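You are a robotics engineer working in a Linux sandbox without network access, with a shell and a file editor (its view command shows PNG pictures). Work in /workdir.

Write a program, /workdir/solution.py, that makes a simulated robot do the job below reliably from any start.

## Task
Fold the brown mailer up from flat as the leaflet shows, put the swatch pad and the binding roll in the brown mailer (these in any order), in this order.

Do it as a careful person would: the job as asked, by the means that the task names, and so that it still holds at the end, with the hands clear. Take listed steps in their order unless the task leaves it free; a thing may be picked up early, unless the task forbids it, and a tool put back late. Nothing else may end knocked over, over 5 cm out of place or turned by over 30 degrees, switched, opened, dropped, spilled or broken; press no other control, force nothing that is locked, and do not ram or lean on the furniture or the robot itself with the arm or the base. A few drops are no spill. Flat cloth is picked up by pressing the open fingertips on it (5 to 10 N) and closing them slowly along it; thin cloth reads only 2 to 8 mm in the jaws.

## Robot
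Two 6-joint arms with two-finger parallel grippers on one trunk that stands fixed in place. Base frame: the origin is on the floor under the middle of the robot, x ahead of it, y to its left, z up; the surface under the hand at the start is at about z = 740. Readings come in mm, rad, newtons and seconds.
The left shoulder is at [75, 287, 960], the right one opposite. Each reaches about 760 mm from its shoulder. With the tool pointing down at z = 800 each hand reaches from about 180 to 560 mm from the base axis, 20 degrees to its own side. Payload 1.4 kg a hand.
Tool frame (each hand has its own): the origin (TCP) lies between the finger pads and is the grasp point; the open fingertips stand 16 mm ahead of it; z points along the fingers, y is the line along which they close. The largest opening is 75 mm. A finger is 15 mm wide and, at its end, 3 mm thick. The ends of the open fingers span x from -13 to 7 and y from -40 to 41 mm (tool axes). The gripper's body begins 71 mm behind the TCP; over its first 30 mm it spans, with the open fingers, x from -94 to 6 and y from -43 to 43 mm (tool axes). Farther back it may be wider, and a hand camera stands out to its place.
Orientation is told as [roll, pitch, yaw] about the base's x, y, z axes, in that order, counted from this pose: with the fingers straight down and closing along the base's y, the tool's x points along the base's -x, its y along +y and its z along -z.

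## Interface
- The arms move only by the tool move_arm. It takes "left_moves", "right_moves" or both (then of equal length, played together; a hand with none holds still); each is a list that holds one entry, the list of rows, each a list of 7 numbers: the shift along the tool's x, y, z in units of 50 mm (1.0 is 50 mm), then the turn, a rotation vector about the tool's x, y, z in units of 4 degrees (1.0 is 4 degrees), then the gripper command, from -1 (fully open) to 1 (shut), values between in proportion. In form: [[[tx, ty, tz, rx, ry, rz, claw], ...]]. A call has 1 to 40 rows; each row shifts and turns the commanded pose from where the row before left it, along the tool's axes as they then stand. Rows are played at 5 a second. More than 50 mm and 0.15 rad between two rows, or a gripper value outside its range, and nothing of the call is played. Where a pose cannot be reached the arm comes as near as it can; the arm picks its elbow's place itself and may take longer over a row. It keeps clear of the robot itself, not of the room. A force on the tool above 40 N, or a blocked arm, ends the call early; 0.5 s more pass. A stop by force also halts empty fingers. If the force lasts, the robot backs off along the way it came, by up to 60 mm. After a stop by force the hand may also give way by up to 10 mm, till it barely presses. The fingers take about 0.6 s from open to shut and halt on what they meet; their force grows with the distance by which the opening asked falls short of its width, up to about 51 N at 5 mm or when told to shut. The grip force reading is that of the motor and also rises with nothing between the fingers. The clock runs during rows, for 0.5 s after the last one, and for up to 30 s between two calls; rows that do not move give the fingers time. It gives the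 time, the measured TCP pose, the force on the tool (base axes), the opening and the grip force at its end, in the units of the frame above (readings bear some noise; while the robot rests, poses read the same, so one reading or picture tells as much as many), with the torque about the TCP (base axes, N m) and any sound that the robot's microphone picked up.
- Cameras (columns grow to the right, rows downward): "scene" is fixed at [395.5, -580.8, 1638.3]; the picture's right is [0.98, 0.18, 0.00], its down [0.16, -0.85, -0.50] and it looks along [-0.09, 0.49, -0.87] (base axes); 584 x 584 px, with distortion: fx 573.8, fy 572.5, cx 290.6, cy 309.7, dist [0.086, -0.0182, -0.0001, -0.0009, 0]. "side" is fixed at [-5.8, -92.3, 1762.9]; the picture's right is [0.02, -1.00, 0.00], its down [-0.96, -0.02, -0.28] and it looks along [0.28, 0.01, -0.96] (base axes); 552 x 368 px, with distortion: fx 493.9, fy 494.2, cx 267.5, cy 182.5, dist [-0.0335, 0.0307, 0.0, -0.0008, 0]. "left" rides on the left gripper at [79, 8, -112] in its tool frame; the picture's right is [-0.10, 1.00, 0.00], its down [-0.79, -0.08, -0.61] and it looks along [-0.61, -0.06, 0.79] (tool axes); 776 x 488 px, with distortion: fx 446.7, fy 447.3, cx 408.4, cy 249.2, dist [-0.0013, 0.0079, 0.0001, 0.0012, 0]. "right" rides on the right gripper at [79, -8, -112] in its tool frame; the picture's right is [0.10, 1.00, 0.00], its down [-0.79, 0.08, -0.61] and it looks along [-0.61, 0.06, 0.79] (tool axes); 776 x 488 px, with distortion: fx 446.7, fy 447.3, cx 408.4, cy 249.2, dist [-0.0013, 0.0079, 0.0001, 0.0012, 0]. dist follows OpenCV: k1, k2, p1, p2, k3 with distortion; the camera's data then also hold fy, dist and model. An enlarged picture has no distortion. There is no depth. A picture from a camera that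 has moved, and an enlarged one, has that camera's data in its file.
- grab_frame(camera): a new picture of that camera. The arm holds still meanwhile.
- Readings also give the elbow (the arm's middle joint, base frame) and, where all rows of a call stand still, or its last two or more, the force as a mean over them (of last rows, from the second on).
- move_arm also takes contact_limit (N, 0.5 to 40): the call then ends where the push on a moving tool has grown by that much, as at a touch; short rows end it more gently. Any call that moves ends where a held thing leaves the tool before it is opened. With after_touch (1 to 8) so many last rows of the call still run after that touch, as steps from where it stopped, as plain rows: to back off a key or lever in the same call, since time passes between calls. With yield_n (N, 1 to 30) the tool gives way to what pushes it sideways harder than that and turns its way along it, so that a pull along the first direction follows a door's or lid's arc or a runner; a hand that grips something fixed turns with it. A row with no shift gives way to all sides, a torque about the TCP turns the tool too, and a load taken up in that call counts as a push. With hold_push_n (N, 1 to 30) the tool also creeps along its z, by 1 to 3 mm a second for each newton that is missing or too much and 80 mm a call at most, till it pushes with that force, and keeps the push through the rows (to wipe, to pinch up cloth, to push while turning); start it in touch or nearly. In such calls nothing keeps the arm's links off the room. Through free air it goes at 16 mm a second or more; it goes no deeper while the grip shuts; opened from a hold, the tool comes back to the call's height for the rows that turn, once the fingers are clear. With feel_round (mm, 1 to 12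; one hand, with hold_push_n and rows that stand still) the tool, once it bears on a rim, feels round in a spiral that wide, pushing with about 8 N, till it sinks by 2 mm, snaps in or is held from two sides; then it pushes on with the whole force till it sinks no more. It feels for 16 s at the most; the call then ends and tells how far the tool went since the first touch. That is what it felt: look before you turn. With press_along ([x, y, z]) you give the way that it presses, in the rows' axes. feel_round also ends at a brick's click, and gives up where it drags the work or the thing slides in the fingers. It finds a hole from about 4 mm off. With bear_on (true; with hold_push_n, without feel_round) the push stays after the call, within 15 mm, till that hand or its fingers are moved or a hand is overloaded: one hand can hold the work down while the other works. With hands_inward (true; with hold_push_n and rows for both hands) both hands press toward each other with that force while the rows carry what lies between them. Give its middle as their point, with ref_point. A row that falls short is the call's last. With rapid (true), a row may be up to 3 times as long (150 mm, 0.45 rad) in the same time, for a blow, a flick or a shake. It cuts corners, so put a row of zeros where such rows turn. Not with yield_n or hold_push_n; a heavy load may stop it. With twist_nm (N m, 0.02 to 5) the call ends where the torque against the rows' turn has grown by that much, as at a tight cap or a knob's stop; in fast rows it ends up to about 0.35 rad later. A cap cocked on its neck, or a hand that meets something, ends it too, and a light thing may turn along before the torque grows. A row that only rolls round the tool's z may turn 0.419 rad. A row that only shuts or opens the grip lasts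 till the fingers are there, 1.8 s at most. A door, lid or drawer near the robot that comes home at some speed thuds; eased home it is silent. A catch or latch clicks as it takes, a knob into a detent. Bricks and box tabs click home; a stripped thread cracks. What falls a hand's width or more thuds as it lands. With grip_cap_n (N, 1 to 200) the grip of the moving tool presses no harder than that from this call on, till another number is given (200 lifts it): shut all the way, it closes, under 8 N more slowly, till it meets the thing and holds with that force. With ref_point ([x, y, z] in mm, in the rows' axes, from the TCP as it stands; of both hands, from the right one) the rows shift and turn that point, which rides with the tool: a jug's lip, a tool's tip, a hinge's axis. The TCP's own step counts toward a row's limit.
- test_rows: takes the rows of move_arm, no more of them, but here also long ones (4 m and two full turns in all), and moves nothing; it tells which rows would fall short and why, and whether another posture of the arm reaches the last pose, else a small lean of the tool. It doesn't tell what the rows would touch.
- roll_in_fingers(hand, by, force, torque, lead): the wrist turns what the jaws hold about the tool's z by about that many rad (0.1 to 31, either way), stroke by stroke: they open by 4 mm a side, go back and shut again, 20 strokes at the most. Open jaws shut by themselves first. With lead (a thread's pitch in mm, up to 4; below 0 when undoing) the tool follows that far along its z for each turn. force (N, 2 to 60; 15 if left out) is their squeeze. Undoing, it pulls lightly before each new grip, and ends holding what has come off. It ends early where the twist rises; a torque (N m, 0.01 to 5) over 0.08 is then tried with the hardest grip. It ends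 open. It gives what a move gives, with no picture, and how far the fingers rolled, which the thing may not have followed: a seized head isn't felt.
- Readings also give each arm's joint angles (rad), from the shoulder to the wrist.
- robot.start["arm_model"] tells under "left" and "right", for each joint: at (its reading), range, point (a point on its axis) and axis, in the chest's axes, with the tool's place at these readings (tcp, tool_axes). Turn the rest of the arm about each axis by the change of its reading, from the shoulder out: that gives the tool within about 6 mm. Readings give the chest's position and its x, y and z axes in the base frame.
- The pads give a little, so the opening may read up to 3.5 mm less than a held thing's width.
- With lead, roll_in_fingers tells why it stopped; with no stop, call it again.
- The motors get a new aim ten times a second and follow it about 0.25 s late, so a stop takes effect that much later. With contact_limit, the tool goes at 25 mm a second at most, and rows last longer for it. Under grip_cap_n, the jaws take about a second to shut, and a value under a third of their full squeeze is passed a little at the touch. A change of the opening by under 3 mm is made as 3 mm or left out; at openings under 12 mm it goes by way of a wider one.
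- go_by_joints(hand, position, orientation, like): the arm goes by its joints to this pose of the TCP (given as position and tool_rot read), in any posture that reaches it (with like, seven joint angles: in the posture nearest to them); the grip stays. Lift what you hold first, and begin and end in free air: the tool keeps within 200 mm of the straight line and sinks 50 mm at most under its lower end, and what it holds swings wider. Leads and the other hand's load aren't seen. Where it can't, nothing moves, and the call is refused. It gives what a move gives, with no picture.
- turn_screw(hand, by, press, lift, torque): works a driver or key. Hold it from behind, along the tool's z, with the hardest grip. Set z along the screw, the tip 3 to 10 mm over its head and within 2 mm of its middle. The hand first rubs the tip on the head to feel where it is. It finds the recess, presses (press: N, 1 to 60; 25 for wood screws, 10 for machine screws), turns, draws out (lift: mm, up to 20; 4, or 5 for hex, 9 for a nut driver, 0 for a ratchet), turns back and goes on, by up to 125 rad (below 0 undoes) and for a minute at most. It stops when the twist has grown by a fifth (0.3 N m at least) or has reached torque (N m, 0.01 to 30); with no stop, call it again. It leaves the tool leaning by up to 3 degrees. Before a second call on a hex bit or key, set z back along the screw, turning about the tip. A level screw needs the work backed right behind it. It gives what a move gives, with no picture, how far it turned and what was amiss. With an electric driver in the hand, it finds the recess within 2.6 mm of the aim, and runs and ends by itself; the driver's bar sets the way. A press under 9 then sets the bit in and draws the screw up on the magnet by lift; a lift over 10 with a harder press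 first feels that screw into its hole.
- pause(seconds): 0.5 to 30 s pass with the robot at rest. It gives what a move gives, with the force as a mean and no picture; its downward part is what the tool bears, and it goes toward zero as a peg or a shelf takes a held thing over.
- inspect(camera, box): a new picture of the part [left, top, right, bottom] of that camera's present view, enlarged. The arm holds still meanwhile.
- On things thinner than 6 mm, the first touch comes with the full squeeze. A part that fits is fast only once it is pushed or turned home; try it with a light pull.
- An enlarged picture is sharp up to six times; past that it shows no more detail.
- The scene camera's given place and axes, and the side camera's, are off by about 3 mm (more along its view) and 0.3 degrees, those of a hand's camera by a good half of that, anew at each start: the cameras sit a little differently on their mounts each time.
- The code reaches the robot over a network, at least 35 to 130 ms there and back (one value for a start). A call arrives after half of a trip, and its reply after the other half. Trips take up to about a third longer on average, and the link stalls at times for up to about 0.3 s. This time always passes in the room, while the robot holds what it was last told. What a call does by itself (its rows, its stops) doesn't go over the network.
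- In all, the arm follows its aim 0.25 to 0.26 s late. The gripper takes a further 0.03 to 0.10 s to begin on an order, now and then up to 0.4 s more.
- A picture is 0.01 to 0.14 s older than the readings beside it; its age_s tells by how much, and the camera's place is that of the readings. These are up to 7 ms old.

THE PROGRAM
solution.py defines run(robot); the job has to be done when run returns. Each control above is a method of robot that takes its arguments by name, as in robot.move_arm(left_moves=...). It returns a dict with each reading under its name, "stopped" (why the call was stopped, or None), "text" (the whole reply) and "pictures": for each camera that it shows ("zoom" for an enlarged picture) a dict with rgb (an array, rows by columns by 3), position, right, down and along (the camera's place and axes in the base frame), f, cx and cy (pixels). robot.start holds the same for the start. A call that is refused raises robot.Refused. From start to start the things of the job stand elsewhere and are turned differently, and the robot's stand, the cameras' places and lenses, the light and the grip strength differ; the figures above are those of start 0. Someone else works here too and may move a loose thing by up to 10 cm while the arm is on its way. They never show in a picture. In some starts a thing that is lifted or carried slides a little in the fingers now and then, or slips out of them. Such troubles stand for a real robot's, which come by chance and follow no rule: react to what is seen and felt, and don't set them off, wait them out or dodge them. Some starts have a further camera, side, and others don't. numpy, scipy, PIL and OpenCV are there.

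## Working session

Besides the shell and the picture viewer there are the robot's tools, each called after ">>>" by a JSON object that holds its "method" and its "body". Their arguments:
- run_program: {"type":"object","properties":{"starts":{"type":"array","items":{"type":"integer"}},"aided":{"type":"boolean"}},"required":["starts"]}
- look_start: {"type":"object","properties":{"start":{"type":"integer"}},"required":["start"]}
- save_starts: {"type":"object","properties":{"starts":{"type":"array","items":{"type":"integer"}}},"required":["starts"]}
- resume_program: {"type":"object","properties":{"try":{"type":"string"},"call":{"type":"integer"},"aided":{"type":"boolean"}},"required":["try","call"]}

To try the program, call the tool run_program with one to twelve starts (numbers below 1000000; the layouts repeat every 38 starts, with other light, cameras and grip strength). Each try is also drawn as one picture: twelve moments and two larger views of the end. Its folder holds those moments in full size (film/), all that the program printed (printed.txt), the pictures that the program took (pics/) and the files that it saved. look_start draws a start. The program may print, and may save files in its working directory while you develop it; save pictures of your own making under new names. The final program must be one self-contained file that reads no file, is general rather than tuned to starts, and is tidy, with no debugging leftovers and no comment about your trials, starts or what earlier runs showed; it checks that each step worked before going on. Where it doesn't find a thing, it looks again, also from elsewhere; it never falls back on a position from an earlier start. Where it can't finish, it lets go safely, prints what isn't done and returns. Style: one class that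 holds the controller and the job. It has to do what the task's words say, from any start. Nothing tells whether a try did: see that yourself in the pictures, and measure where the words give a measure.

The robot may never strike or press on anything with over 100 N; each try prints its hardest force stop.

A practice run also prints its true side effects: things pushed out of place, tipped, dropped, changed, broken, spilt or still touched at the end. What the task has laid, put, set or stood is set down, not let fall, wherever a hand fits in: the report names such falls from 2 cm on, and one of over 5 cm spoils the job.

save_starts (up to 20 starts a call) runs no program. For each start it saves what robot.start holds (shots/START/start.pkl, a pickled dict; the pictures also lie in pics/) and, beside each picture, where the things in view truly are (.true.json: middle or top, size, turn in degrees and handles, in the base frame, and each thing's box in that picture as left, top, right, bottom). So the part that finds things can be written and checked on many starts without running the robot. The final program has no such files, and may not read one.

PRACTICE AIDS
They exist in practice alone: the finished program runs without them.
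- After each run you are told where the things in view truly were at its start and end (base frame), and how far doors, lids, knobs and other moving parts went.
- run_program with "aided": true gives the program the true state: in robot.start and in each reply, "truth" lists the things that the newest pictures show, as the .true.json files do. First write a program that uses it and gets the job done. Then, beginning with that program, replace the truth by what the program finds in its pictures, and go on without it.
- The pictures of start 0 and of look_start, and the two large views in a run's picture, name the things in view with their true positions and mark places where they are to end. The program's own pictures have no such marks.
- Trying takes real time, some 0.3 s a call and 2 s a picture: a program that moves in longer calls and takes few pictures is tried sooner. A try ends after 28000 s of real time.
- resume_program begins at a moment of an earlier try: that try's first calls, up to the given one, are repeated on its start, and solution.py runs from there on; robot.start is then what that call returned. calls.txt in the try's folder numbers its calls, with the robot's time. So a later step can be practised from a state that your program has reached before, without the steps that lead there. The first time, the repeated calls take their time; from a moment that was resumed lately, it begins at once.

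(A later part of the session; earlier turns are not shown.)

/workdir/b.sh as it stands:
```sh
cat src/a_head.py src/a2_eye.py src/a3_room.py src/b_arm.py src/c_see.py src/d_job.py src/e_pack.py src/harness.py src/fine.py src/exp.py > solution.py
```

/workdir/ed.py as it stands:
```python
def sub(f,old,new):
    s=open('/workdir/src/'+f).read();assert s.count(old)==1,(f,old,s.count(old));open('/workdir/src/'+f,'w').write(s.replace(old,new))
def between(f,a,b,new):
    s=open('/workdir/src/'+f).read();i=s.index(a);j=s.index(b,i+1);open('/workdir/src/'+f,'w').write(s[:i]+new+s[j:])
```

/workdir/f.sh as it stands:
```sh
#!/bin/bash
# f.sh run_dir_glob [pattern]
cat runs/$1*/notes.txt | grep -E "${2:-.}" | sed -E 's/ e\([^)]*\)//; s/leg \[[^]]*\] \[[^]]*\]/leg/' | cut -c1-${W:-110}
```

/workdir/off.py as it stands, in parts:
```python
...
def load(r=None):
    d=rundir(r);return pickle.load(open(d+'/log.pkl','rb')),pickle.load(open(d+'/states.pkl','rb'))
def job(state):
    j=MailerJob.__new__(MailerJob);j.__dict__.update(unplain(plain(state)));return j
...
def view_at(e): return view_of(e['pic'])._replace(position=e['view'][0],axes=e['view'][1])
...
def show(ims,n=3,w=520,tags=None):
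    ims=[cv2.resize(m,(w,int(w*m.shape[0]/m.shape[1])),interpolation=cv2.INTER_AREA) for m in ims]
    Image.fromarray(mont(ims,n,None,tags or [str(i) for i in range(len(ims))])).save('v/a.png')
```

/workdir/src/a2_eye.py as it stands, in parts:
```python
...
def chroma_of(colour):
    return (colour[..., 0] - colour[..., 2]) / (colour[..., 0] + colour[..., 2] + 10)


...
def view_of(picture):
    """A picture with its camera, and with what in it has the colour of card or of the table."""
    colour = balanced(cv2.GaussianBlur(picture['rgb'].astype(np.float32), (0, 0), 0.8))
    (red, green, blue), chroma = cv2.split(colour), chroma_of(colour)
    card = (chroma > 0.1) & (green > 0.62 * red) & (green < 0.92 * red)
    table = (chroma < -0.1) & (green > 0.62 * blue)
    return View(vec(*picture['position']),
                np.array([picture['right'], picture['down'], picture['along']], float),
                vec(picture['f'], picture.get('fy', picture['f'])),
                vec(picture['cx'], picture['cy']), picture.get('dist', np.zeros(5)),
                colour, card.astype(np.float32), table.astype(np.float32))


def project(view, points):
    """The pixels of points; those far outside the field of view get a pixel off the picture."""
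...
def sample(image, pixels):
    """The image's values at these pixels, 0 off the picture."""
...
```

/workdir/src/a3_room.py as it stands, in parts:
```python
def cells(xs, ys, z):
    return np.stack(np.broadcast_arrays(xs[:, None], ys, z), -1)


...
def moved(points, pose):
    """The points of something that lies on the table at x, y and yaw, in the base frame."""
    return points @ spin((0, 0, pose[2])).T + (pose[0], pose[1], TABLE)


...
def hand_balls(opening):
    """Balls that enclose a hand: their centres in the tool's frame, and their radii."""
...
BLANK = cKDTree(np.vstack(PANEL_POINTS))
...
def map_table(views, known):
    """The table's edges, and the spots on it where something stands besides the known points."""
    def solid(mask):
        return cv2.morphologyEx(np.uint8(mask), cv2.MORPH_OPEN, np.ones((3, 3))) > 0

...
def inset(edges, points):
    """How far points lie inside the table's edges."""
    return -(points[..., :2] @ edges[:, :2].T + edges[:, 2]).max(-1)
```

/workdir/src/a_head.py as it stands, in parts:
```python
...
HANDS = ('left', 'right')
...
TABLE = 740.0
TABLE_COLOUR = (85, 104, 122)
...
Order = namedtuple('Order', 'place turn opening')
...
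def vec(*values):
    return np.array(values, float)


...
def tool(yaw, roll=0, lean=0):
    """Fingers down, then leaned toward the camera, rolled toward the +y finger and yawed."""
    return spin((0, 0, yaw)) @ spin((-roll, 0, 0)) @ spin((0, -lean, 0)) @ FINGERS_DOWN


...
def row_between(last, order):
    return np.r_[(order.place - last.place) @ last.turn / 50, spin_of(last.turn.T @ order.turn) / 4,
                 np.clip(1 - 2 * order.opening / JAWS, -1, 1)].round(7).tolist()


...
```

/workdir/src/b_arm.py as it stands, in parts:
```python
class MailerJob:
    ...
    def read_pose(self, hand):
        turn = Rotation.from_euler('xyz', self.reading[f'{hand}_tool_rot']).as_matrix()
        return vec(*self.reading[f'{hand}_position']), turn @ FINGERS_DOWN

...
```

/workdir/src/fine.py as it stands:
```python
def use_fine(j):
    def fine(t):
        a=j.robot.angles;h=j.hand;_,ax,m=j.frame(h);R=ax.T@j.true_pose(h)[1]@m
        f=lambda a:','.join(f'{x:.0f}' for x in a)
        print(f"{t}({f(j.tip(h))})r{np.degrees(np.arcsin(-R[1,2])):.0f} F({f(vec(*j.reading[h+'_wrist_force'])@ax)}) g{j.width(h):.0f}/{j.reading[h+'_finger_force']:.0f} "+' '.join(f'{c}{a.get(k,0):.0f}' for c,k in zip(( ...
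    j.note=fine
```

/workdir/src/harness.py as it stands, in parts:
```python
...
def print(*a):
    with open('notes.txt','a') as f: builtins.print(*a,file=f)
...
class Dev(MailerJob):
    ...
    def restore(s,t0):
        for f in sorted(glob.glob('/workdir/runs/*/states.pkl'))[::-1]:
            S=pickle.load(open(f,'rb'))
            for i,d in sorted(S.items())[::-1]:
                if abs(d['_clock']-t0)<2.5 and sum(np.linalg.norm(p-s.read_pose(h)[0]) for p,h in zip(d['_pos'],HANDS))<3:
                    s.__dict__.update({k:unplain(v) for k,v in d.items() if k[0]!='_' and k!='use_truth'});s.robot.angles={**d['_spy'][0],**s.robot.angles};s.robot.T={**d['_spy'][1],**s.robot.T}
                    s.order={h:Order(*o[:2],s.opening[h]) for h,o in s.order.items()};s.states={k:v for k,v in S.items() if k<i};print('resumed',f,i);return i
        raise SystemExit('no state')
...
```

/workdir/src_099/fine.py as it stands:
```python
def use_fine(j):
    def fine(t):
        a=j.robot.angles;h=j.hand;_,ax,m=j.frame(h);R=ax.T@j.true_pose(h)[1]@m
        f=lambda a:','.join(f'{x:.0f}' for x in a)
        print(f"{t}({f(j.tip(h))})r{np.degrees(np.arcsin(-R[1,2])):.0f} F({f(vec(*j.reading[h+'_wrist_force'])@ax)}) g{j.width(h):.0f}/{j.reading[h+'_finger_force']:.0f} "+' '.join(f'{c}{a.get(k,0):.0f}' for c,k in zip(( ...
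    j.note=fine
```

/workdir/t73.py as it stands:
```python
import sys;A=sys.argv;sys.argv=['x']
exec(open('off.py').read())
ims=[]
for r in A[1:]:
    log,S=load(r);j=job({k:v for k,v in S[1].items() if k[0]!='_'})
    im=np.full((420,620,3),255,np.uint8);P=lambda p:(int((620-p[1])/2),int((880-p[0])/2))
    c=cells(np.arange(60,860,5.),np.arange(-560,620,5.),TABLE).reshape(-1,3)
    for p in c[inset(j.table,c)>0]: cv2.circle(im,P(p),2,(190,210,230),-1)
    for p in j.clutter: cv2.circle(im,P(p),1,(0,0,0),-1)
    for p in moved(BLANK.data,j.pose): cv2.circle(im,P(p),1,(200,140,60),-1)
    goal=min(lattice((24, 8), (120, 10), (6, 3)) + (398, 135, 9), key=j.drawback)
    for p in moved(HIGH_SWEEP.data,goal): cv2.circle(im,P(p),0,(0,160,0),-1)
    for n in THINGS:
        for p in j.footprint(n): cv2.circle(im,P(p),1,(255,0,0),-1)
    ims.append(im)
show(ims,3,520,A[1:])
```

View /workdir/v/a.png

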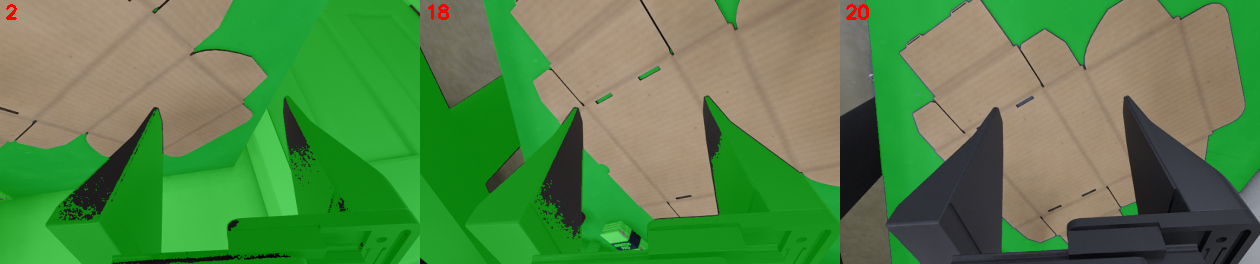

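```bash
cd /workdir && cat > t74.py <<'E'
import sys;A=sys.argv;sys.argv=['x']
exec(open('off.py').read())
for r in ('100_7','100_0','100_31'):
  log,S=load(r);j=job({k:v for k,v in S[1].items() if k[0]!='_'})
  c=cells(np.arange(60,860,5.),np.arange(-560,620,5.),TABLE).reshape(-1,3);d=cKDTree(moved(BLANK.data,j.pose)).query(c)[0];c=c[(d>15)&(d<35)]
  for h in HANDS:
    o=[]
    for e in log[:25]:
        if e['cam']!=h: continue
        v=view_at(e);raw=cv2.GaussianBlur(e['pic']['rgb'].astype(np.float32),(0,0),.8);s=sample(raw,project(v,c));ch=chroma_of(s);s=s[(ch<-.08)&(s[:,1]>45)];s=s[chroma_of(s)<np.percentile(chroma_of(s),60)]
        o.append(np.median(s,0).round().astype(int).tolist()+[int(100*np.median(chroma_of(s))),int(np.median(raw[465:480,330:380].reshape(-1,3),0)[1])])
    print(r,h,str(o).replace(' ',''))
E
python3 t74.py
```

```text
100_7 left [[51,72,98,-29,16],[47,66,91,-28,11],[54,74,99,-27,10],[50,70,96,-29,25],[54,75,102,-28,12],[48,67,93,-29,8],[46,64,87,-28,21],[66,87,115,-26,16],[57,76,102,-27,31],[66,89,120,-26,39],[64,84,111,-25,43]]
100_7 right [[77,97,118,-20,43],[77,96,117,-19,33],[63,83,103,-22,40],[63,84,105,-23,47],[75,96,118,-21,47],[60,79,99,-22,31],[96,118,141,-18,55],[70,90,110,-21,41],[71,93,115,-21,53],[74,93,113,-19,55],[73,91,111,-19,45],[75,91,109,-17,44],[92,114,139,-19,49],[87,105,126,-17,60]]
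100_0 left [[98,124,143,-17,74],[99,126,145,-17,52],[100,127,145,-16,64],[103,130,150,-17,88],[112,139,158,-17,74],[90,112,128,-17,41],[89,111,126,-16,60],[95,119,137,-17,47],[98,123,141,-16,64],[106,131,150,-15,71],[92,115,133,-17,83]]
100_0 right [[81,102,117,-17,57],[80,103,118,-17,44],[86,107,123,-17,48],[83,107,122,-18,53],[84,107,122,-17,58],[80,102,116,-17,37],[89,113,129,-18,67],[82,102,115,-17,44],[91,116,133,-17,74],[79,101,115,-18,66],[83,104,117,-16,65],[76,94,107,-17,74],[99,125,142,-17,58],[82,106,122,-18,80]]
100_31 left [[122,155,176,-17,171],[99,127,145,-17,222],[104,131,148,-17,225],[106,136,155,-17,200],[105,133,151,-17,216],[98,124,139,-16,222],[101,128,143,-16,162],[146,175,191,-13,20],[111,139,156,-15,67],[112,137,152,-14,71],[99,124,140,-16,224]]
100_31 right [[67,82,91,-13,21],[96,112,123,-12,17],[83,99,110,-13,15],[85,105,117,-15,19],[85,101,110,-11,19],[83,101,111,-13,12],[82,103,115,-14,25],[86,108,122,-15,20],[80,99,112,-15,35],[67,86,97,-16,28],[82,101,114,-13,34],[93,112,125,-13,38],[85,103,114,-14,22],[83,102,112,-14,34]]
```

```bash
cd /workdir && cat > e.py <<'E'
from ed import *
between('src/a2_eye.py','def balanced','def view_of','''def balanced(colour):
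    """The picture with its brightness and colour cast set by its bluest part, the table."""
    few = colour[::4, ::4]
    red, green, blue = cv2.split(few)
    chroma = chroma_of(few) * (green > 40) * (green > 1.1 * red) * (blue < 1.5 * green)
    bluest = np.percentile(chroma, 2)
    if bluest > -0.08:
        return colour
    return colour * np.float32(TABLE_COLOUR / np.median(few[chroma < 0.78 * bluest], 0))


''')
E
cat ed.py; python3 e.py; cat > t74.py <<'E'
import sys;A=sys.argv;sys.argv=['x']
exec(open('off.py').read())
new=balanced
def old(colour):
    few = colour[::4, ::4]
    bluish = few[(chroma_of(few) < -0.05) & (few[..., 1] > few[..., 0])]
    if len(bluish) < 500: return colour
    usual = abs(chroma_of(bluish) - np.percentile(chroma_of(bluish), 30)) < 0.02
    return colour * np.float32(TABLE_COLOUR / np.median(bluish[usual], 0))
P=[]
for r in ('100_7','100_0','100_31','099_3','094'):
    for i,e in enumerate(load(r)[0]): P.append((f'{r}:{i}',e['pic']))
for k in range(38):
    for c,p in pickle.load(open(f'shots/{k}/start.pkl','rb'))['pictures'].items(): P.append((f'{k}{c}',p))
R=[]
for t,p in P:
    balanced=old;a=view_of(p);balanced=new;b=view_of(p)
    R.append((float(abs(a.table-b.table).mean()+abs(a.card-b.card).mean()),t,p))
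R.sort(key=lambda r:-r[0]);print([(t,round(d,2)) for d,t,_ in R[:20]],len(R));ims=[]
for d,t,p in R[:12]:
    v=view_of(p);im=np.clip(v.colour,0,255).astype(np.uint8);im[v.table>0]=im[v.table>0]//2+(0,120,0);im[v.card>0]=im[v.card>0]//2+(120,0,0);ims.append(cv2.resize(im,(388,244)))
show(ims,4,330,[t for _,t,_ in R[:12]])
E
python3 t74.py
```

```text
def sub(f,old,new):
    s=open('/workdir/src/'+f).read();assert s.count(old)==1,(f,old,s.count(old));open('/workdir/src/'+f,'w').write(s.replace(old,new))
def between(f,a,b,new):
    s=open('/workdir/src/'+f).read();i=s.index(a);j=s.index(b,i+1);open('/workdir/src/'+f,'w').write(s[:i]+new+s[j:])
[('100_7:0', 0.0), ('100_7:1', 0.0), ('100_7:2', 0.0), ('100_7:3', 0.0), ('100_7:4', 0.0), ('100_7:5', 0.0), ('100_7:6', 0.0), ('100_7:7', 0.0), ('100_7:8', 0.0), ('100_7:9', 0.0), ('100_7:10', 0.0), ('100_7:11', 0.0), ('100_7:12', 0.0), ('100_7:13', 0.0), ('100_7:14', 0.0), ('100_7:15', 0.0), ('100_7:16', 0.0), ('100_7:17', 0.0), ('100_7:18', 0.0), ('100_7:19', 0.0)] 294Traceback (most recent call last):
  File "/workdir/e.py", line 2, in <module>
    between('src/a2_eye.py','def balanced','def view_of','''def balanced(colour):
    ~~~~~~~^^^^^^^^^^^^^^^^^^^^^^^^^^^^^^^^^^^^^^^^^^^^^^^^^^^^^^^^^^^^^^^^^^^^^^
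        """The picture with its brightness and colour cast set by its bluest part, the table."""
        ^^^^^^^^^^^^^^^^^^^^^^^^^^^^^^^^^^^^^^^^^^^^^^^^^^^^^^^^^^^^^^^^^^^^^^^^^^^^^^^^^^^^^^^^
    ...<8 lines>...
    
    
    ''')
    ^^^^
  File "/workdir/ed.py", line 4, in between
    s=open('/workdir/src/'+f).read();i=s.index(a);j=s.index(b,i+1);open('/workdir/src/'+f,'w').write(s[:i]+new+s[j:])
      ~~~~^^^^^^^^^^^^^^^^^^^
FileNotFoundError: [Errno 2] No such file or directory: '/workdir/src/src/a2_eye.py'
```

View /workdir/v/a.png

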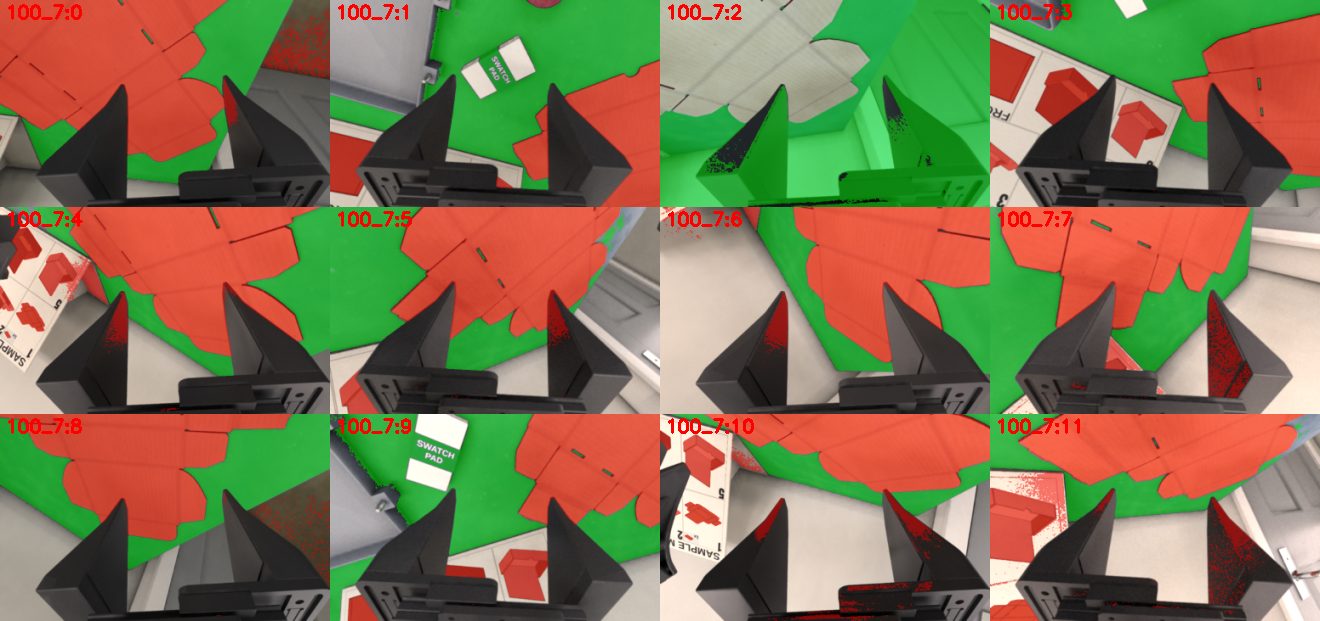

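```bash
cd /workdir && sed -i "s#'src/a2_eye.py'#'a2_eye.py'#" e.py && python3 e.py && python3 t74.py
```

```text
[('100_7:18', 0.91), ('100_7:2', 0.88), ('100_7:16', 0.63), ('8scene', 0.51), ('094:9', 0.18), ('100_7:10', 0.15), ('9side', 0.12), ('7side', 0.11), ('33side', 0.1), ('36scene', 0.1), ('24side', 0.1), ('37left', 0.08), ('094:31', 0.08), ('100_31:9', 0.08), ('37side', 0.08), ('100_7:6', 0.07), ('23side', 0.07), ('100_31:1', 0.07), ('34right', 0.06), ('094:7', 0.06)] 294
```

View /workdir/v/a.png

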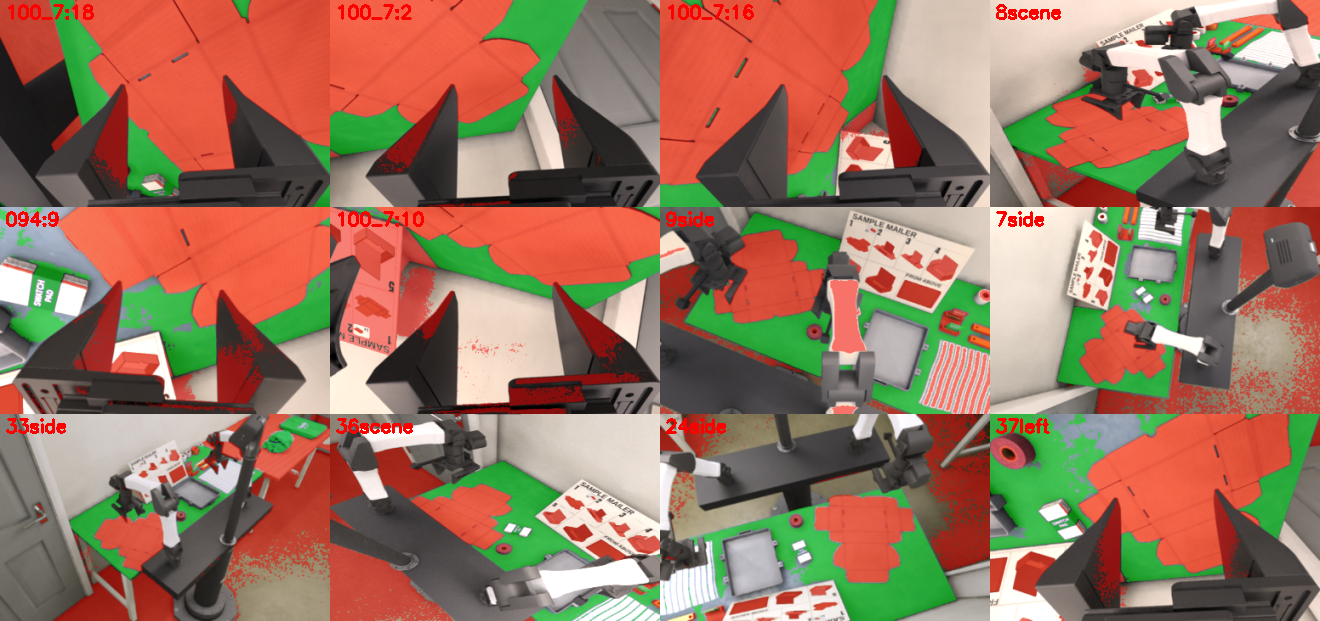

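```bash
cd /workdir && sed -i 's/^TABLE_COLOUR = .*/TABLE_COLOUR = (80, 102, 125)/' src/a_head.py && sed -i 's/TABLE_COLOUR \/ np.median(bluish/(85,104,122) \/ np.median(bluish/' t74.py && python3 t74.py
```

```text
[('100_7:18', 0.86), ('100_7:2', 0.85), ('100_7:16', 0.6), ('8scene', 0.46), ('100_31:16', 0.37), ('33side', 0.28), ('35left', 0.22), ('22left', 0.22), ('5scene', 0.21), ('32left', 0.2), ('100_0:16', 0.2), ('18scene', 0.2), ('27side', 0.2), ('18side', 0.19), ('100_31:14', 0.19), ('22side', 0.19), ('2left', 0.18), ('27scene', 0.17), ('25scene', 0.16), ('28scene', 0.16)] 294
```

View /workdir/v/a.png

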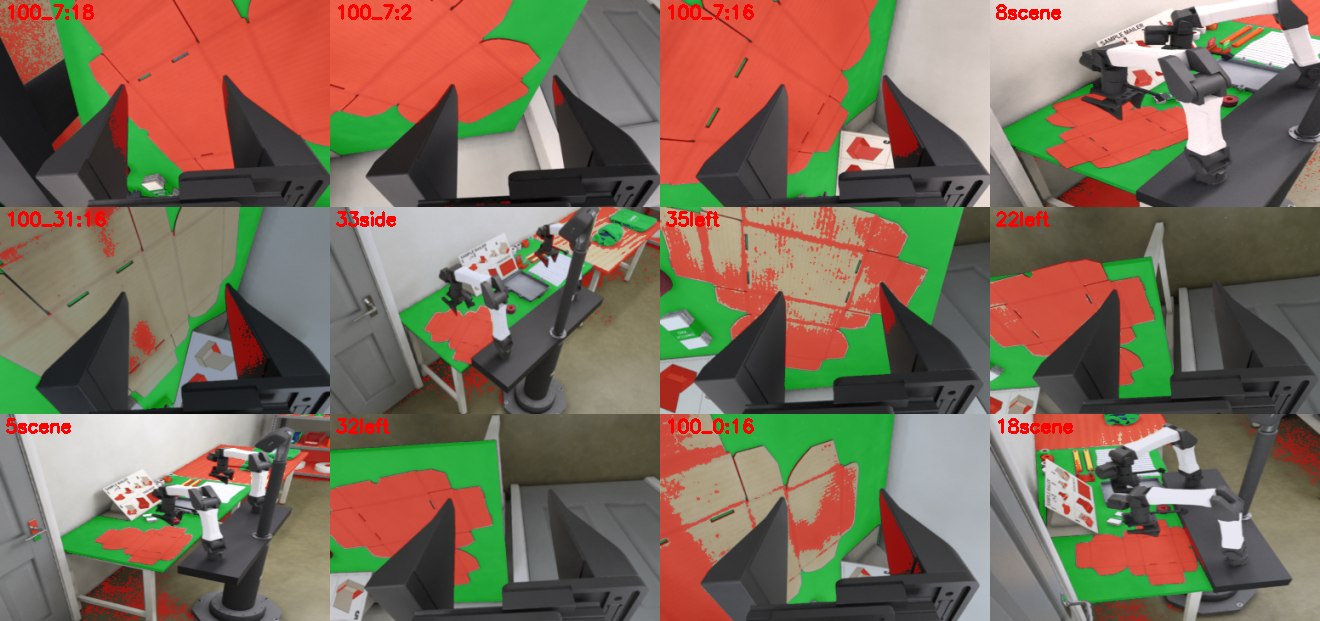

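```bash
cd /workdir && sed -i 's/^TABLE_COLOUR = .*/TABLE_COLOUR = (82, 102, 123)/' src/a_head.py && cat > t75.py <<'E'
import sys;A=sys.argv;sys.argv=['x']
exec(open('off.py').read())
P=[]
for r in ('100_7','100_0','100_31','099_3','094'):
    for i,e in enumerate(load(r)[0]): P.append((f'{r}:{i}',e['pic']))
for k in range(38):
    for c,p in pickle.load(open(f'shots/{k}/start.pkl','rb'))['pictures'].items():
        if c=='left': P.append((f'{k}{c}',p))
R=[]
for t,p in P:
    v=view_of(p);c=v.colour[::3,::3];ch=chroma_of(c);m=(ch>.07)&(c[...,1]>70)&(c[...,1]>.65*c[...,0])
    if m.mean()<.1: continue
    tb=(ch<-.07)&(c[...,1]>60)
    R.append([*np.percentile(ch[m],(20,50)),*np.percentile(c[m][:,1]/c[m][:,0],(50,80)),*np.percentile(ch[tb],(50,85))])
np.set_printoptions(precision=2);print(np.percentile(R,(0,3,10,50,90,97,100),axis=0))
E
python3 t75.py
```

```text
[[ 0.08  0.09  0.78  0.8  -0.2  -0.18]
 [ 0.11  0.15  0.79  0.8  -0.19 -0.17]
 [ 0.15  0.16  0.8   0.82 -0.19 -0.17]
 [ 0.19  0.21  0.84  0.86 -0.18 -0.15]
 [ 0.23  0.25  0.89  0.91 -0.16 -0.13]
 [ 0.25  0.27  0.92  0.95 -0.15 -0.12]
 [ 0.26  0.28  0.95  0.98 -0.13 -0.11]]
```

```bash
cd /workdir && cat > e.py <<'E'
from ed import *
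between('a2_eye.py','def balanced','def view_of','''def balanced(colour):
    """The picture with brightness and colour cast set by its bluest and its brownest part."""
    few = colour[::4, ::4]
    (red, green, blue), chroma = cv2.split(few), chroma_of(few) * (few[..., 1] > 40)
    gains = [usual / np.median(few[tint > 0.78 * np.percentile(tint, 98)], 0)
             for usual, tint in ((TABLE_COLOUR, -chroma * (green > 1.1 * red) * (blue < 1.5 * green)),
                                 (CARD_COLOUR, chroma * (green > 0.68 * red) * (green < red)))
             if np.percentile(tint, 98) > 0.08]
    return colour * np.float32(np.mean(gains or [1], 0))


''')
sub('a_head.py','TABLE_COLOUR = (82, 102, 123)','TABLE_COLOUR, CARD_COLOUR = (82, 102, 123), (180, 149, 113)')
E
cat >> t75.py <<'E'
print(np.median([np.median(c[(chroma_of(c)>.78*np.percentile(chroma_of(c),98))&(c[...,1]>.68*c[...,0])],0) for c in (view_of(p).colour[::3,::3] for t,p in P[:80])],0))
E
python3 t75.py | tail -1; python3 e.py; python3 t75.py
```

```text
[187.98 158.37 122.9 ]
[[ 0.11  0.15  0.8   0.81 -0.26 -0.23]
 [ 0.13  0.17  0.81  0.82 -0.23 -0.21]
 [ 0.15  0.18  0.82  0.83 -0.21 -0.18]
 [ 0.19  0.21  0.84  0.86 -0.17 -0.15]
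 [ 0.22  0.23  0.86  0.89 -0.15 -0.12]
 [ 0.23  0.24  0.88  0.93 -0.14 -0.11]
 [ 0.24  0.25  0.93  0.96 -0.12 -0.08]]
[183.96 153.76 117.97]
```

```bash
cd /workdir && sed -i 's/(180, 149, 113)/(184, 154, 119)/' src/a_head.py && sed -i 's/(green < 0.92 \* red)/(green < 0.94 * red)/; s/table = (chroma < -0.1)/table = (chroma < -0.09)/' src/a2_eye.py && sed -i 's/^    im=np.full/    V=[view_at(e) for e in log[:25]];j.table,j.clutter=map_table(V,np.vstack([moved(BLANK.data,j.pose),*map(j.footprint,THINGS)]));print([[round(float(seek_thing(v,n,j.things[n],60)[1]),2) for n in THINGS] for v in V[22:]])\n&/' t73.py && python3 t73.py 100_0 100_7 100_31
```

```text
[[0.67, 0.08], [0.45, 0.88], [0.65, 0.53]]
[[0.48, 0.52], [0.96, 0.75], [0.79, 0.74]]
[[0.11, 0.91], [0.26, 0.78], [0.75, 0.21]]
```

View /workdir/v/a.png

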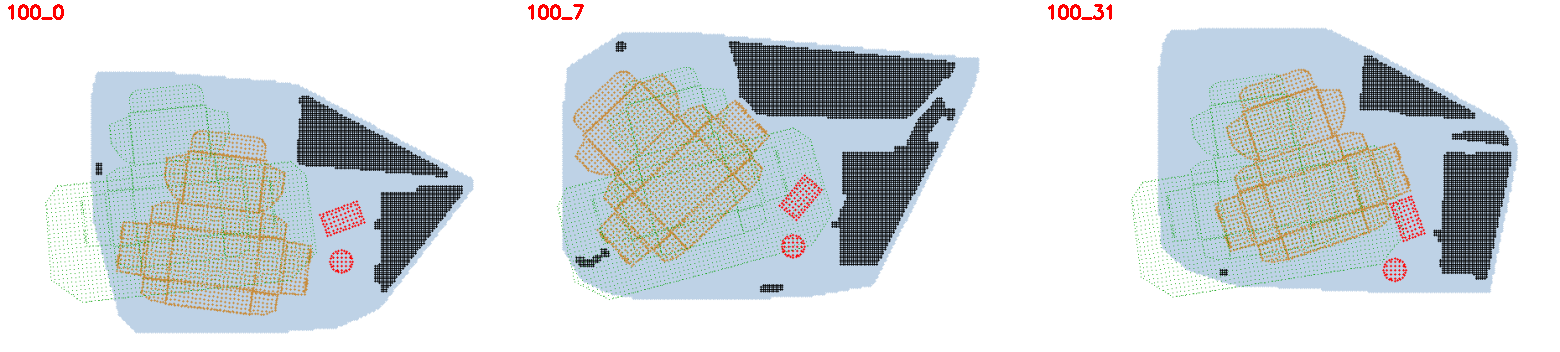

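```bash
cd /workdir && cat > e.py <<'E'
from ed import *
between('a3_room.py','    bare = solid(','def inset','''    seen = bare = 0
    for view in views:
        near = np.linalg.norm(spots - view.position, axis=-1) < 2.6 * (view.position[2] - TABLE)
        table = sample(view.table, project(view, spots)) > 0.5
        seen += near & (table | (sample(view.colour, project(view, spots))[..., 1] > 75))
        bare += near & table
    covered = cKDTree(known).query(spots, distance_upper_bound=15)[0] < 15
    sure = solid((bare > 1) & (bare > 0.6 * seen))
    _, parts = cv2.connectedComponents(np.uint8(sure | covered))
    edges = ConvexHull(spots[sure & np.isin(parts, parts[covered])][:, :2]).equations
    return edges, spots[solid((seen > 1) & (bare < 0.2 * seen) & ~covered & (inset(edges, spots) > 12))]


''')
E
python3 e.py; python3 t73.py 100_0 100_7 100_31
```

```text
[[0.67, 0.08], [0.45, 0.88], [0.65, 0.53]]
[[0.48, 0.52], [0.96, 0.75], [0.79, 0.74]]
[[0.11, 0.91], [0.26, 0.78], [0.75, 0.21]]
```

View /workdir/v/a.png

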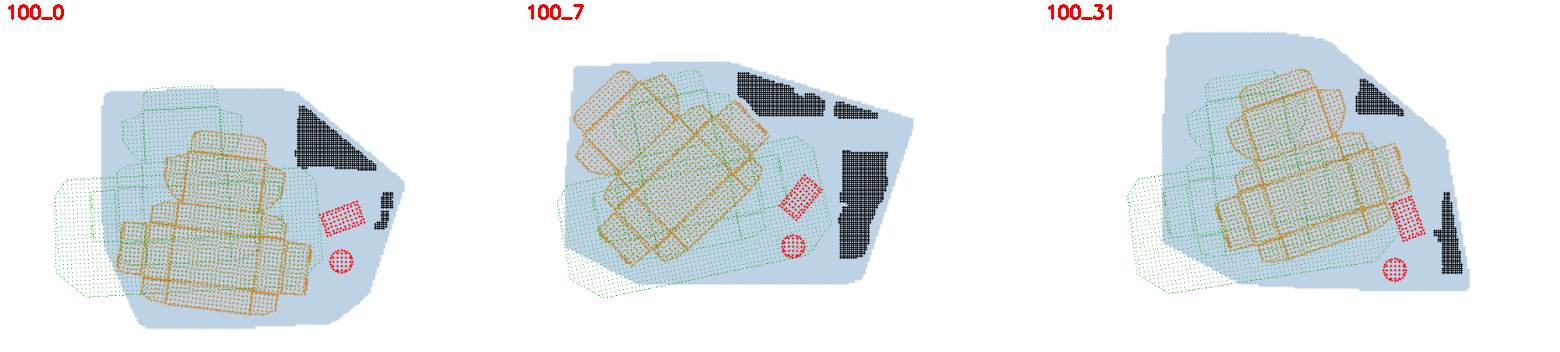

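```bash
cd /workdir && cat > e.py <<'E'
from ed import *
sub('a3_room.py','''    return edges, spots[solid((seen > 1) & (bare < 0.2 * seen) & ~covered & (inset(edges, spots) > 12))]
''','''    over_table = inset(edges[(edges[:, 0] < 0.15) & (edges[:, 1] > -0.15)], spots) > 12
    return edges, spots[solid((seen > 0) & (bare < 0.2 * seen) & ~covered & over_table)]
''')
E
python3 e.py; python3 t73.py 100_0 100_7 100_31
```

```text
[[0.67, 0.08], [0.45, 0.88], [0.65, 0.53]]
[[0.48, 0.52], [0.96, 0.75], [0.79, 0.74]]
[[0.11, 0.91], [0.26, 0.78], [0.75, 0.21]]
```

View /workdir/v/a.png

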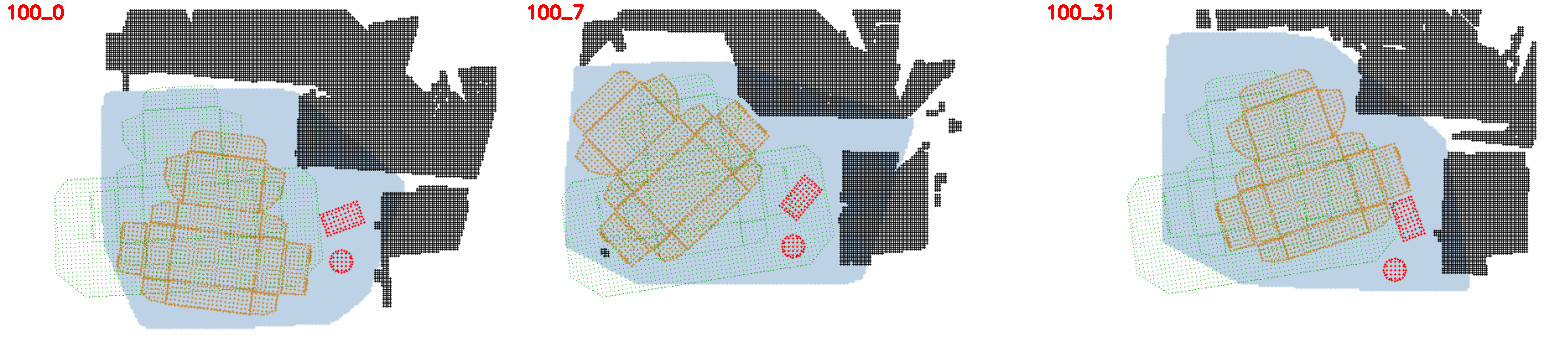

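```bash
cd /workdir && cat > e.py <<'E'
from ed import *
between('a3_room.py','def map_table','def inset','''def map_table(views, known):
    """The table's edges, and the spots on it where something stands besides the known points."""
    def solid(mask):
        mask = cv2.morphologyEx(np.uint8(mask), cv2.MORPH_OPEN, np.ones((3, 3)))
        _, parts, sizes, _ = cv2.connectedComponentsWithStats(mask)
        return (mask > 0) & (sizes[parts, cv2.CC_STAT_AREA] > 50)

    spots = cells(np.arange(60, 860, 5.0), np.arange(-560, 640, 5.0), TABLE)
    seen = bare = 0
    for view in views:
        near = np.linalg.norm(spots - view.position, axis=-1) < 2.6 * (view.position[2] - TABLE)
        table = sample(view.table, project(view, spots)) > 0.5
        seen += near & (table | (sample(view.colour, project(view, spots))[..., 1] > 75))
        bare += near & table
    covered = cKDTree(known).query(spots, distance_upper_bound=15)[0] < 15
    sure = solid((bare > 1) & (bare > 0.6 * seen))
    _, parts = cv2.connectedComponents(np.uint8(sure | covered))
    edges = ConvexHull(spots[sure & np.isin(parts, parts[covered])][:, :2]).equations
    open_edges = edges[(edges[:, 0] < 0.15) & (edges[:, 1] > -0.15)]
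    return edges, spots[solid((bare < 0.2 * seen) & ~covered & (inset(open_edges, spots) > 12))]


''')
E
python3 e.py; cat > src/exp.py <<'E'
LAST=1
def setup(j):
    def probe():
        def test(h,pl,tn):
            p0,t0=j.read_pose(h);up=Order(pl*(1,1,0)+(0,0,960),tn,0)
            r=j.robot.test_rows(**{h+'_moves':[[row_between(Order(p0,t0,0),up),row_between(up,Order(pl,tn,0))]]});return r['text']
        first=True
        for yaw,y in((90,-17),(90,-220),(45,-17),(45,-220),(135,-220)):
          for lean in (10,):
            for z in (765,800,835):
                o=[]
                for x in range(250,140,-10):
                    pl,tn=vec(x,y,z),tool(yaw,0,lean);t=test('right',pl,tn)
                    if first: print(t[:300]);first=False
                    if 'short' in t and 'no row' not in t.lower() and 'none' not in t.lower()[:60]:
                        b,r=hand_balls(0);C=pl+b@tn.T;d=np.hypot(np.maximum(C[:,0]-130,0),np.maximum(abs(C[:,2]-860)-30,0))-r
                        print(yaw,y,lean,z,x,round(d.min()),d.argmin(),t[:170].replace('\n',' '));break
    j.stages=lambda:[None,probe]
E
sh b.sh
```

```text
(no output)
```

>>> {"method": "resume_program", "body": {"try": "100_start0", "call": 40}}

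```text
start 0: the program ran to its end; ended at 77 s after 61 calls; force stops 0; side effects: none; picture: runs/101_start0/film.png
truly, at the start (base frame, mm): brown mailer middle [264.0, 113.0, 741.0], turned -97.0 degrees; swatch pad middle [365.0, -191.0, 752.0], turned 107.0 degrees; brown mailer inside top [268.0, 113.0, 743.0], turned -97.0 degrees; binding roll middle [259.0, -192.0, 756.0], turned -101.0 degrees; brown mailer front wall middle [171.0, 124.0, 741.0], turned to 0.0 degrees (shut 90.0, open 0.0); brown mailer right outer wall middle [248.0, -18.0, 741.0], turned to 0.0 degrees (shut 90.0, open 0.0); brown mailer back wall middle [356.0, 102.0, 741.0], turned to -0.0 degrees (shut 90.0, open 0.0); tray middle [289.0, -385.0, 767.0], turned -90.0 degrees; brown mailer right front ear middle [157.0, -4.0, 741.0], turned to -0.0 degrees (shut 90.0, open 0.0); brown mailer right wall top middle [244.0, -51.0, 741.0], turned to 0.0 degrees (shut 90.0, open 0.0); brown mailer right back ear middle [340.0, -25.0, 741.0], turned to 0.0 degrees (shut 90.0, open 0.0); brown mailer right inner wall middle [240.0, -82.0, 741.0], turned to 0.0 degrees (shut 90.0, open 0.0); brown mailer left outer wall middle [279.0, 245.0, 741.0], turned to 0.0 degrees (shut 90.0, open 0.0); brown mailer left front ear middle [188.0, 252.0, 741.0], turned to -0.0 degrees (shut 90.0, open 0.0); brown mailer left back ear middle [370.0, 230.0, 741.0], turned to 0.0 degrees (shut 90.0, open 0.0); brown mailer lid middle [447.0, 91.0, 741.0], turned to -0.0 degrees (shut 90.0, open 0.0)
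truly, at the end (base frame, mm): brown mailer middle [264.0, 113.0, 741.0], turned -97.0 degrees; swatch pad middle [365.0, -191.0, 752.0], turned 107.0 degrees; brown mailer inside top [268.0, 113.0, 743.0], turned -97.0 degrees; binding roll middle [259.0, -192.0, 756.0], turned -101.0 degrees; brown mailer left inner wall middle [287.0, 309.0, 741.0], turned to 0.0 degrees (shut 90.0, open 0.0); brown mailer left wall top middle [283.0, 277.0, 741.0], turned to 0.0 degrees (shut 90.0, open 0.0); leaflet middle [570.0, -309.0, 873.0], turned -94.0 degrees; brown mailer left front ear middle [188.0, 252.0, 741.0], turned to -0.0 degrees (shut 90.0, open 0.0); brown mailer left outer wall middle [279.0, 245.0, 741.0], turned to 0.0 degrees (shut 90.0, open 0.0); tray middle [289.0, -385.0, 767.0], turned -90.0 degrees; brown mailer left back ear middle [370.0, 230.0, 741.0], turned to 0.0 degrees (shut 90.0, open 0.0); brown mailer front wall middle [171.0, 124.0, 741.0], turned to 0.0 degrees (shut 90.0, open 0.0); brown mailer right inner wall middle [240.0, -82.0, 741.0], turned to 0.0 degrees (shut 90.0, open 0.0); brown mailer right lid wing middle [435.0, -21.0, 741.0], turned to 0.0 degrees (shut 90.0, open 0.0); brown mailer back wall middle [356.0, 102.0, 741.0], turned to -0.0 degrees (shut 90.0, open 0.0); brown mailer right back ear middle [340.0, -25.0, 741.0], turned to 0.0 degrees (shut 90.0, open 0.0)
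truly, parts that move: brown mailer front wall turns from 90 (shut) to 0 (open) degrees: 0 at the start, 0 to 0 on the way, 0 at the end; brown mailer right outer wall turns from 90 (shut) to 0 (open) degrees: 0 at the start, 0 to 0 on the way, 0 at the end; brown mailer back wall turns from 90 (shut) to 0 (open) degrees: -0 at the start, -0 to -0 on the way, -0 at the end; brown mailer right front ear turns from 90 (shut) to 0 (open) degrees: -0 at the start, -0 to -0 on the way, -0 at the end; brown mailer right wall top turns from 90 (shut) to 0 (open) degrees: 0 at the start, 0 to 0 on the way, 0 at the end; brown mailer right back ear turns from 90 (shut) to 0 (open) degrees: 0 at the start, 0 to 0 on the way, 0 at the end; brown mailer right inner wall turns from 90 (shut) to 0 (open) degrees: 0 at the start, 0 to 0 on the way, 0 at the end; brown mailer left outer wall turns from 90 (shut) to 0 (open) degrees: 0 at the start, 0 to 0 on the way, 0 at the end
```

```bash
cd /workdir && W=330 ./f.sh 101_start0
```

```text
resumed /workdir/runs/100_start0/states.pkl 1
== stage 1 at 74.6
every row is in reach
90 -17 10 765 220 46 17 right hand would fall short: row 2 (row 2: the arm would meet the robot's body; short by 58.0 mm and 0.0 rad; no clear posture reaches the last pose from here; it does wi
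90 -17 10 800 220 46 19 right hand would fall short: row 2 (row 2: the arm would meet the robot's body; short by 24.0 mm and 0.0 rad; no clear posture reaches the last pose from here; it does wi
90 -17 10 835 210 44 19 right hand would fall short: row 2 (row 2: the arm would meet the robot's body; short by 13.0 mm and 0.0 rad; no clear posture reaches the last pose from here; it does wi
90 -220 10 765 220 46 17 right hand would fall short: row 2 (row 2: the arm would meet the robot's body; short by 59.0 mm and 0.0 rad; no clear posture reaches the last pose from here; it does wi
90 -220 10 800 220 46 19 right hand would fall short: row 2 (row 2: the arm would meet the robot's body; short by 24.0 mm and 0.0 rad; no clear posture reaches the last pose from here; it does wi
90 -220 10 835 210 44 19 right hand would fall short: row 2 (row 2: the arm would meet the robot's body; short by 14.0 mm and 0.0 rad; no clear posture reaches the last pose from here; it does wi
45 -17 10 765 240 11 22 right hand would fall short: row 2 (row 2: the arm would meet the robot's body; short by 5.0 mm and 0.0 rad; no clear posture reaches the last pose from here; it does wit
45 -17 10 800 210 -6 22 right hand would fall short: row 2 (row 2: the arm would meet the robot's body; short by 29.0 mm and 0.0 rad; no clear posture reaches the last pose from here; it does wi
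45 -17 10 835 200 28 22 right hand would fall short: row 2 (row 2: the arm would meet the robot's body; short by 19.0 mm and 0.0 rad; no clear posture reaches the last pose from here; it does wi
45 -220 10 765 240 11 22 right hand would fall short: row 2 (row 2: the arm would meet the robot's body; short by 6.0 mm and 0.0 rad; no clear posture reaches the last pose from here; it does wit
45 -220 10 800 210 -6 22 right hand would fall short: row 2 (row 2: the arm would meet the robot's body; short by 29.0 mm and 0.0 rad; no clear posture reaches the last pose from here; it does wi
45 -220 10 835 200 28 22 right hand would fall short: row 2 (row 2: the arm would meet the robot's body; short by 57.0 mm and 0.0 rad; no clear posture reaches the last pose from here; it does wi
135 -220 10 765 250 41 17 right hand would fall short: row 2 (row 2: the arm would meet the robot's body; short by 36.0 mm and 0.0 rad; no clear posture reaches the last pose from here; it does wi
135 -220 10 800 240 31 17 right hand would fall short: row 2 (row 2: the arm would meet the robot's body; short by 9.0 mm and 0.0 rad; no clear posture reaches the last pose from here; it does wit
135 -220 10 835 210 20 14 right hand would fall short: row 2 (row 2: the arm would meet the robot's body; short by 17.0 mm and 0.0 rad; no clear posture reaches the last pose from here; it does wi
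== stage 2 at 74.6
```

```bash
cd /workdir && cat > src/exp.py <<'E'
LAST=1
def setup(j):
    def probe():
        D=[]
        def test(h,pl,tn,g):
            p0,t0=j.read_pose(h);up=Order(pl*(0,1,1)+(330,0,0),tn,g)
            t=j.robot.test_rows(**{h+'_moves':[[row_between(Order(p0,t0,g),up),row_between(up,Order(pl,tn,g))]]})['text']
            m=re.search(r"row 2: the arm would meet the robot's body; short by ([\d.]+)",t)
            return pl[0]+float(m[1]) if m and 'row 1' not in t else -1
        for yaw,roll,lean,g in((0,0,0,0),(45,0,0,0),(70,0,0,0),(90,0,0,0),(90,0,0,75),(110,0,0,0),(135,0,0,0),(-45,0,0,0),(90,20,0,0),(90,0,30,0),(0,0,30,0)):
            o=[]
            for z in range(740,900,15):
                x=test('right',vec(140,-200,z),tool(yaw,roll,lean),g);o.append(round(x));D.append((yaw,roll,lean,g,z,x))
            print(yaw,roll,lean,g,o)
        pickle.dump(D,open('probe.pkl','wb'))
    j.stages=lambda:[None,probe]
E
sh b.sh
```

```text
(no output)
```

>>> {"method": "resume_program", "body": {"try": "100_start0", "call": 40}}

```text
start 0: the program ran to its end; ended at 75 s after 1 calls; force stops 0; side effects: none; picture: runs/102_start0/film.png
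truly, at the start (base frame, mm): brown mailer middle [264.0, 113.0, 741.0], turned -97.0 degrees; swatch pad middle [365.0, -191.0, 752.0], turned 107.0 degrees; brown mailer inside top [268.0, 113.0, 743.0], turned -97.0 degrees; binding roll middle [259.0, -192.0, 756.0], turned -101.0 degrees; brown mailer front wall middle [171.0, 124.0, 741.0], turned to 0.0 degrees (shut 90.0, open 0.0); brown mailer right outer wall middle [248.0, -18.0, 741.0], turned to 0.0 degrees (shut 90.0, open 0.0); brown mailer back wall middle [356.0, 102.0, 741.0], turned to -0.0 degrees (shut 90.0, open 0.0); tray middle [289.0, -385.0, 767.0], turned -90.0 degrees; brown mailer right front ear middle [157.0, -4.0, 741.0], turned to -0.0 degrees (shut 90.0, open 0.0); brown mailer right wall top middle [244.0, -51.0, 741.0], turned to 0.0 degrees (shut 90.0, open 0.0); brown mailer right back ear middle [340.0, -25.0, 741.0], turned to 0.0 degrees (shut 90.0, open 0.0); brown mailer right inner wall middle [240.0, -82.0, 741.0], turned to 0.0 degrees (shut 90.0, open 0.0); brown mailer left outer wall middle [279.0, 245.0, 741.0], turned to 0.0 degrees (shut 90.0, open 0.0); brown mailer left front ear middle [188.0, 252.0, 741.0], turned to -0.0 degrees (shut 90.0, open 0.0); brown mailer left back ear middle [370.0, 230.0, 741.0], turned to 0.0 degrees (shut 90.0, open 0.0); brown mailer lid middle [447.0, 91.0, 741.0], turned to -0.0 degrees (shut 90.0, open 0.0)
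truly, at the end (base frame, mm): brown mailer middle [264.0, 113.0, 741.0], turned -97.0 degrees; swatch pad middle [365.0, -191.0, 752.0], turned 107.0 degrees; brown mailer inside top [268.0, 113.0, 743.0], turned -97.0 degrees; binding roll middle [259.0, -192.0, 756.0], turned -101.0 degrees; brown mailer left inner wall middle [287.0, 309.0, 741.0], turned to 0.0 degrees (shut 90.0, open 0.0); brown mailer left wall top middle [283.0, 277.0, 741.0], turned to 0.0 degrees (shut 90.0, open 0.0); leaflet middle [570.0, -309.0, 873.0], turned -94.0 degrees; brown mailer left front ear middle [188.0, 252.0, 741.0], turned to -0.0 degrees (shut 90.0, open 0.0); brown mailer left outer wall middle [279.0, 245.0, 741.0], turned to 0.0 degrees (shut 90.0, open 0.0); tray middle [289.0, -385.0, 767.0], turned -90.0 degrees; brown mailer left back ear middle [370.0, 230.0, 741.0], turned to 0.0 degrees (shut 90.0, open 0.0); brown mailer front wall middle [171.0, 124.0, 741.0], turned to 0.0 degrees (shut 90.0, open 0.0); brown mailer right inner wall middle [240.0, -82.0, 741.0], turned to 0.0 degrees (shut 90.0, open 0.0); brown mailer right lid wing middle [435.0, -21.0, 741.0], turned to 0.0 degrees (shut 90.0, open 0.0); brown mailer back wall middle [356.0, 102.0, 741.0], turned to -0.0 degrees (shut 90.0, open 0.0); brown mailer right back ear middle [340.0, -25.0, 741.0], turned to 0.0 degrees (shut 90.0, open 0.0)
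truly, parts that move: brown mailer front wall turns from 90 (shut) to 0 (open) degrees: 0 at the start, 0 to 0 on the way, 0 at the end; brown mailer right outer wall turns from 90 (shut) to 0 (open) degrees: 0 at the start, 0 to 0 on the way, 0 at the end; brown mailer back wall turns from 90 (shut) to 0 (open) degrees: -0 at the start, -0 to -0 on the way, -0 at the end; brown mailer right front ear turns from 90 (shut) to 0 (open) degrees: -0 at the start, -0 to -0 on the way, -0 at the end; brown mailer right wall top turns from 90 (shut) to 0 (open) degrees: 0 at the start, 0 to 0 on the way, 0 at the end; brown mailer right back ear turns from 90 (shut) to 0 (open) degrees: 0 at the start, 0 to 0 on the way, 0 at the end; brown mailer right inner wall turns from 90 (shut) to 0 (open) degrees: 0 at the start, 0 to 0 on the way, 0 at the end; brown mailer left outer wall turns from 90 (shut) to 0 (open) degrees: 0 at the start, 0 to 0 on the way, 0 at the end
```

```bash
cd /workdir && W=330 ./f.sh 102_start0
```

```text
resumed /workdir/runs/101_start0/states.pkl 2
== stage 2 at 74.6
```

```bash
cd /workdir && rm runs/101_start0/states.pkl runs/102_start0/states.pkl; sed -i 's/for i,d in sorted(S.items())\[::-1\]:/for i,d in sorted(S.items()):/' src/harness.py; sh b.sh
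```

```text
(no output)
```

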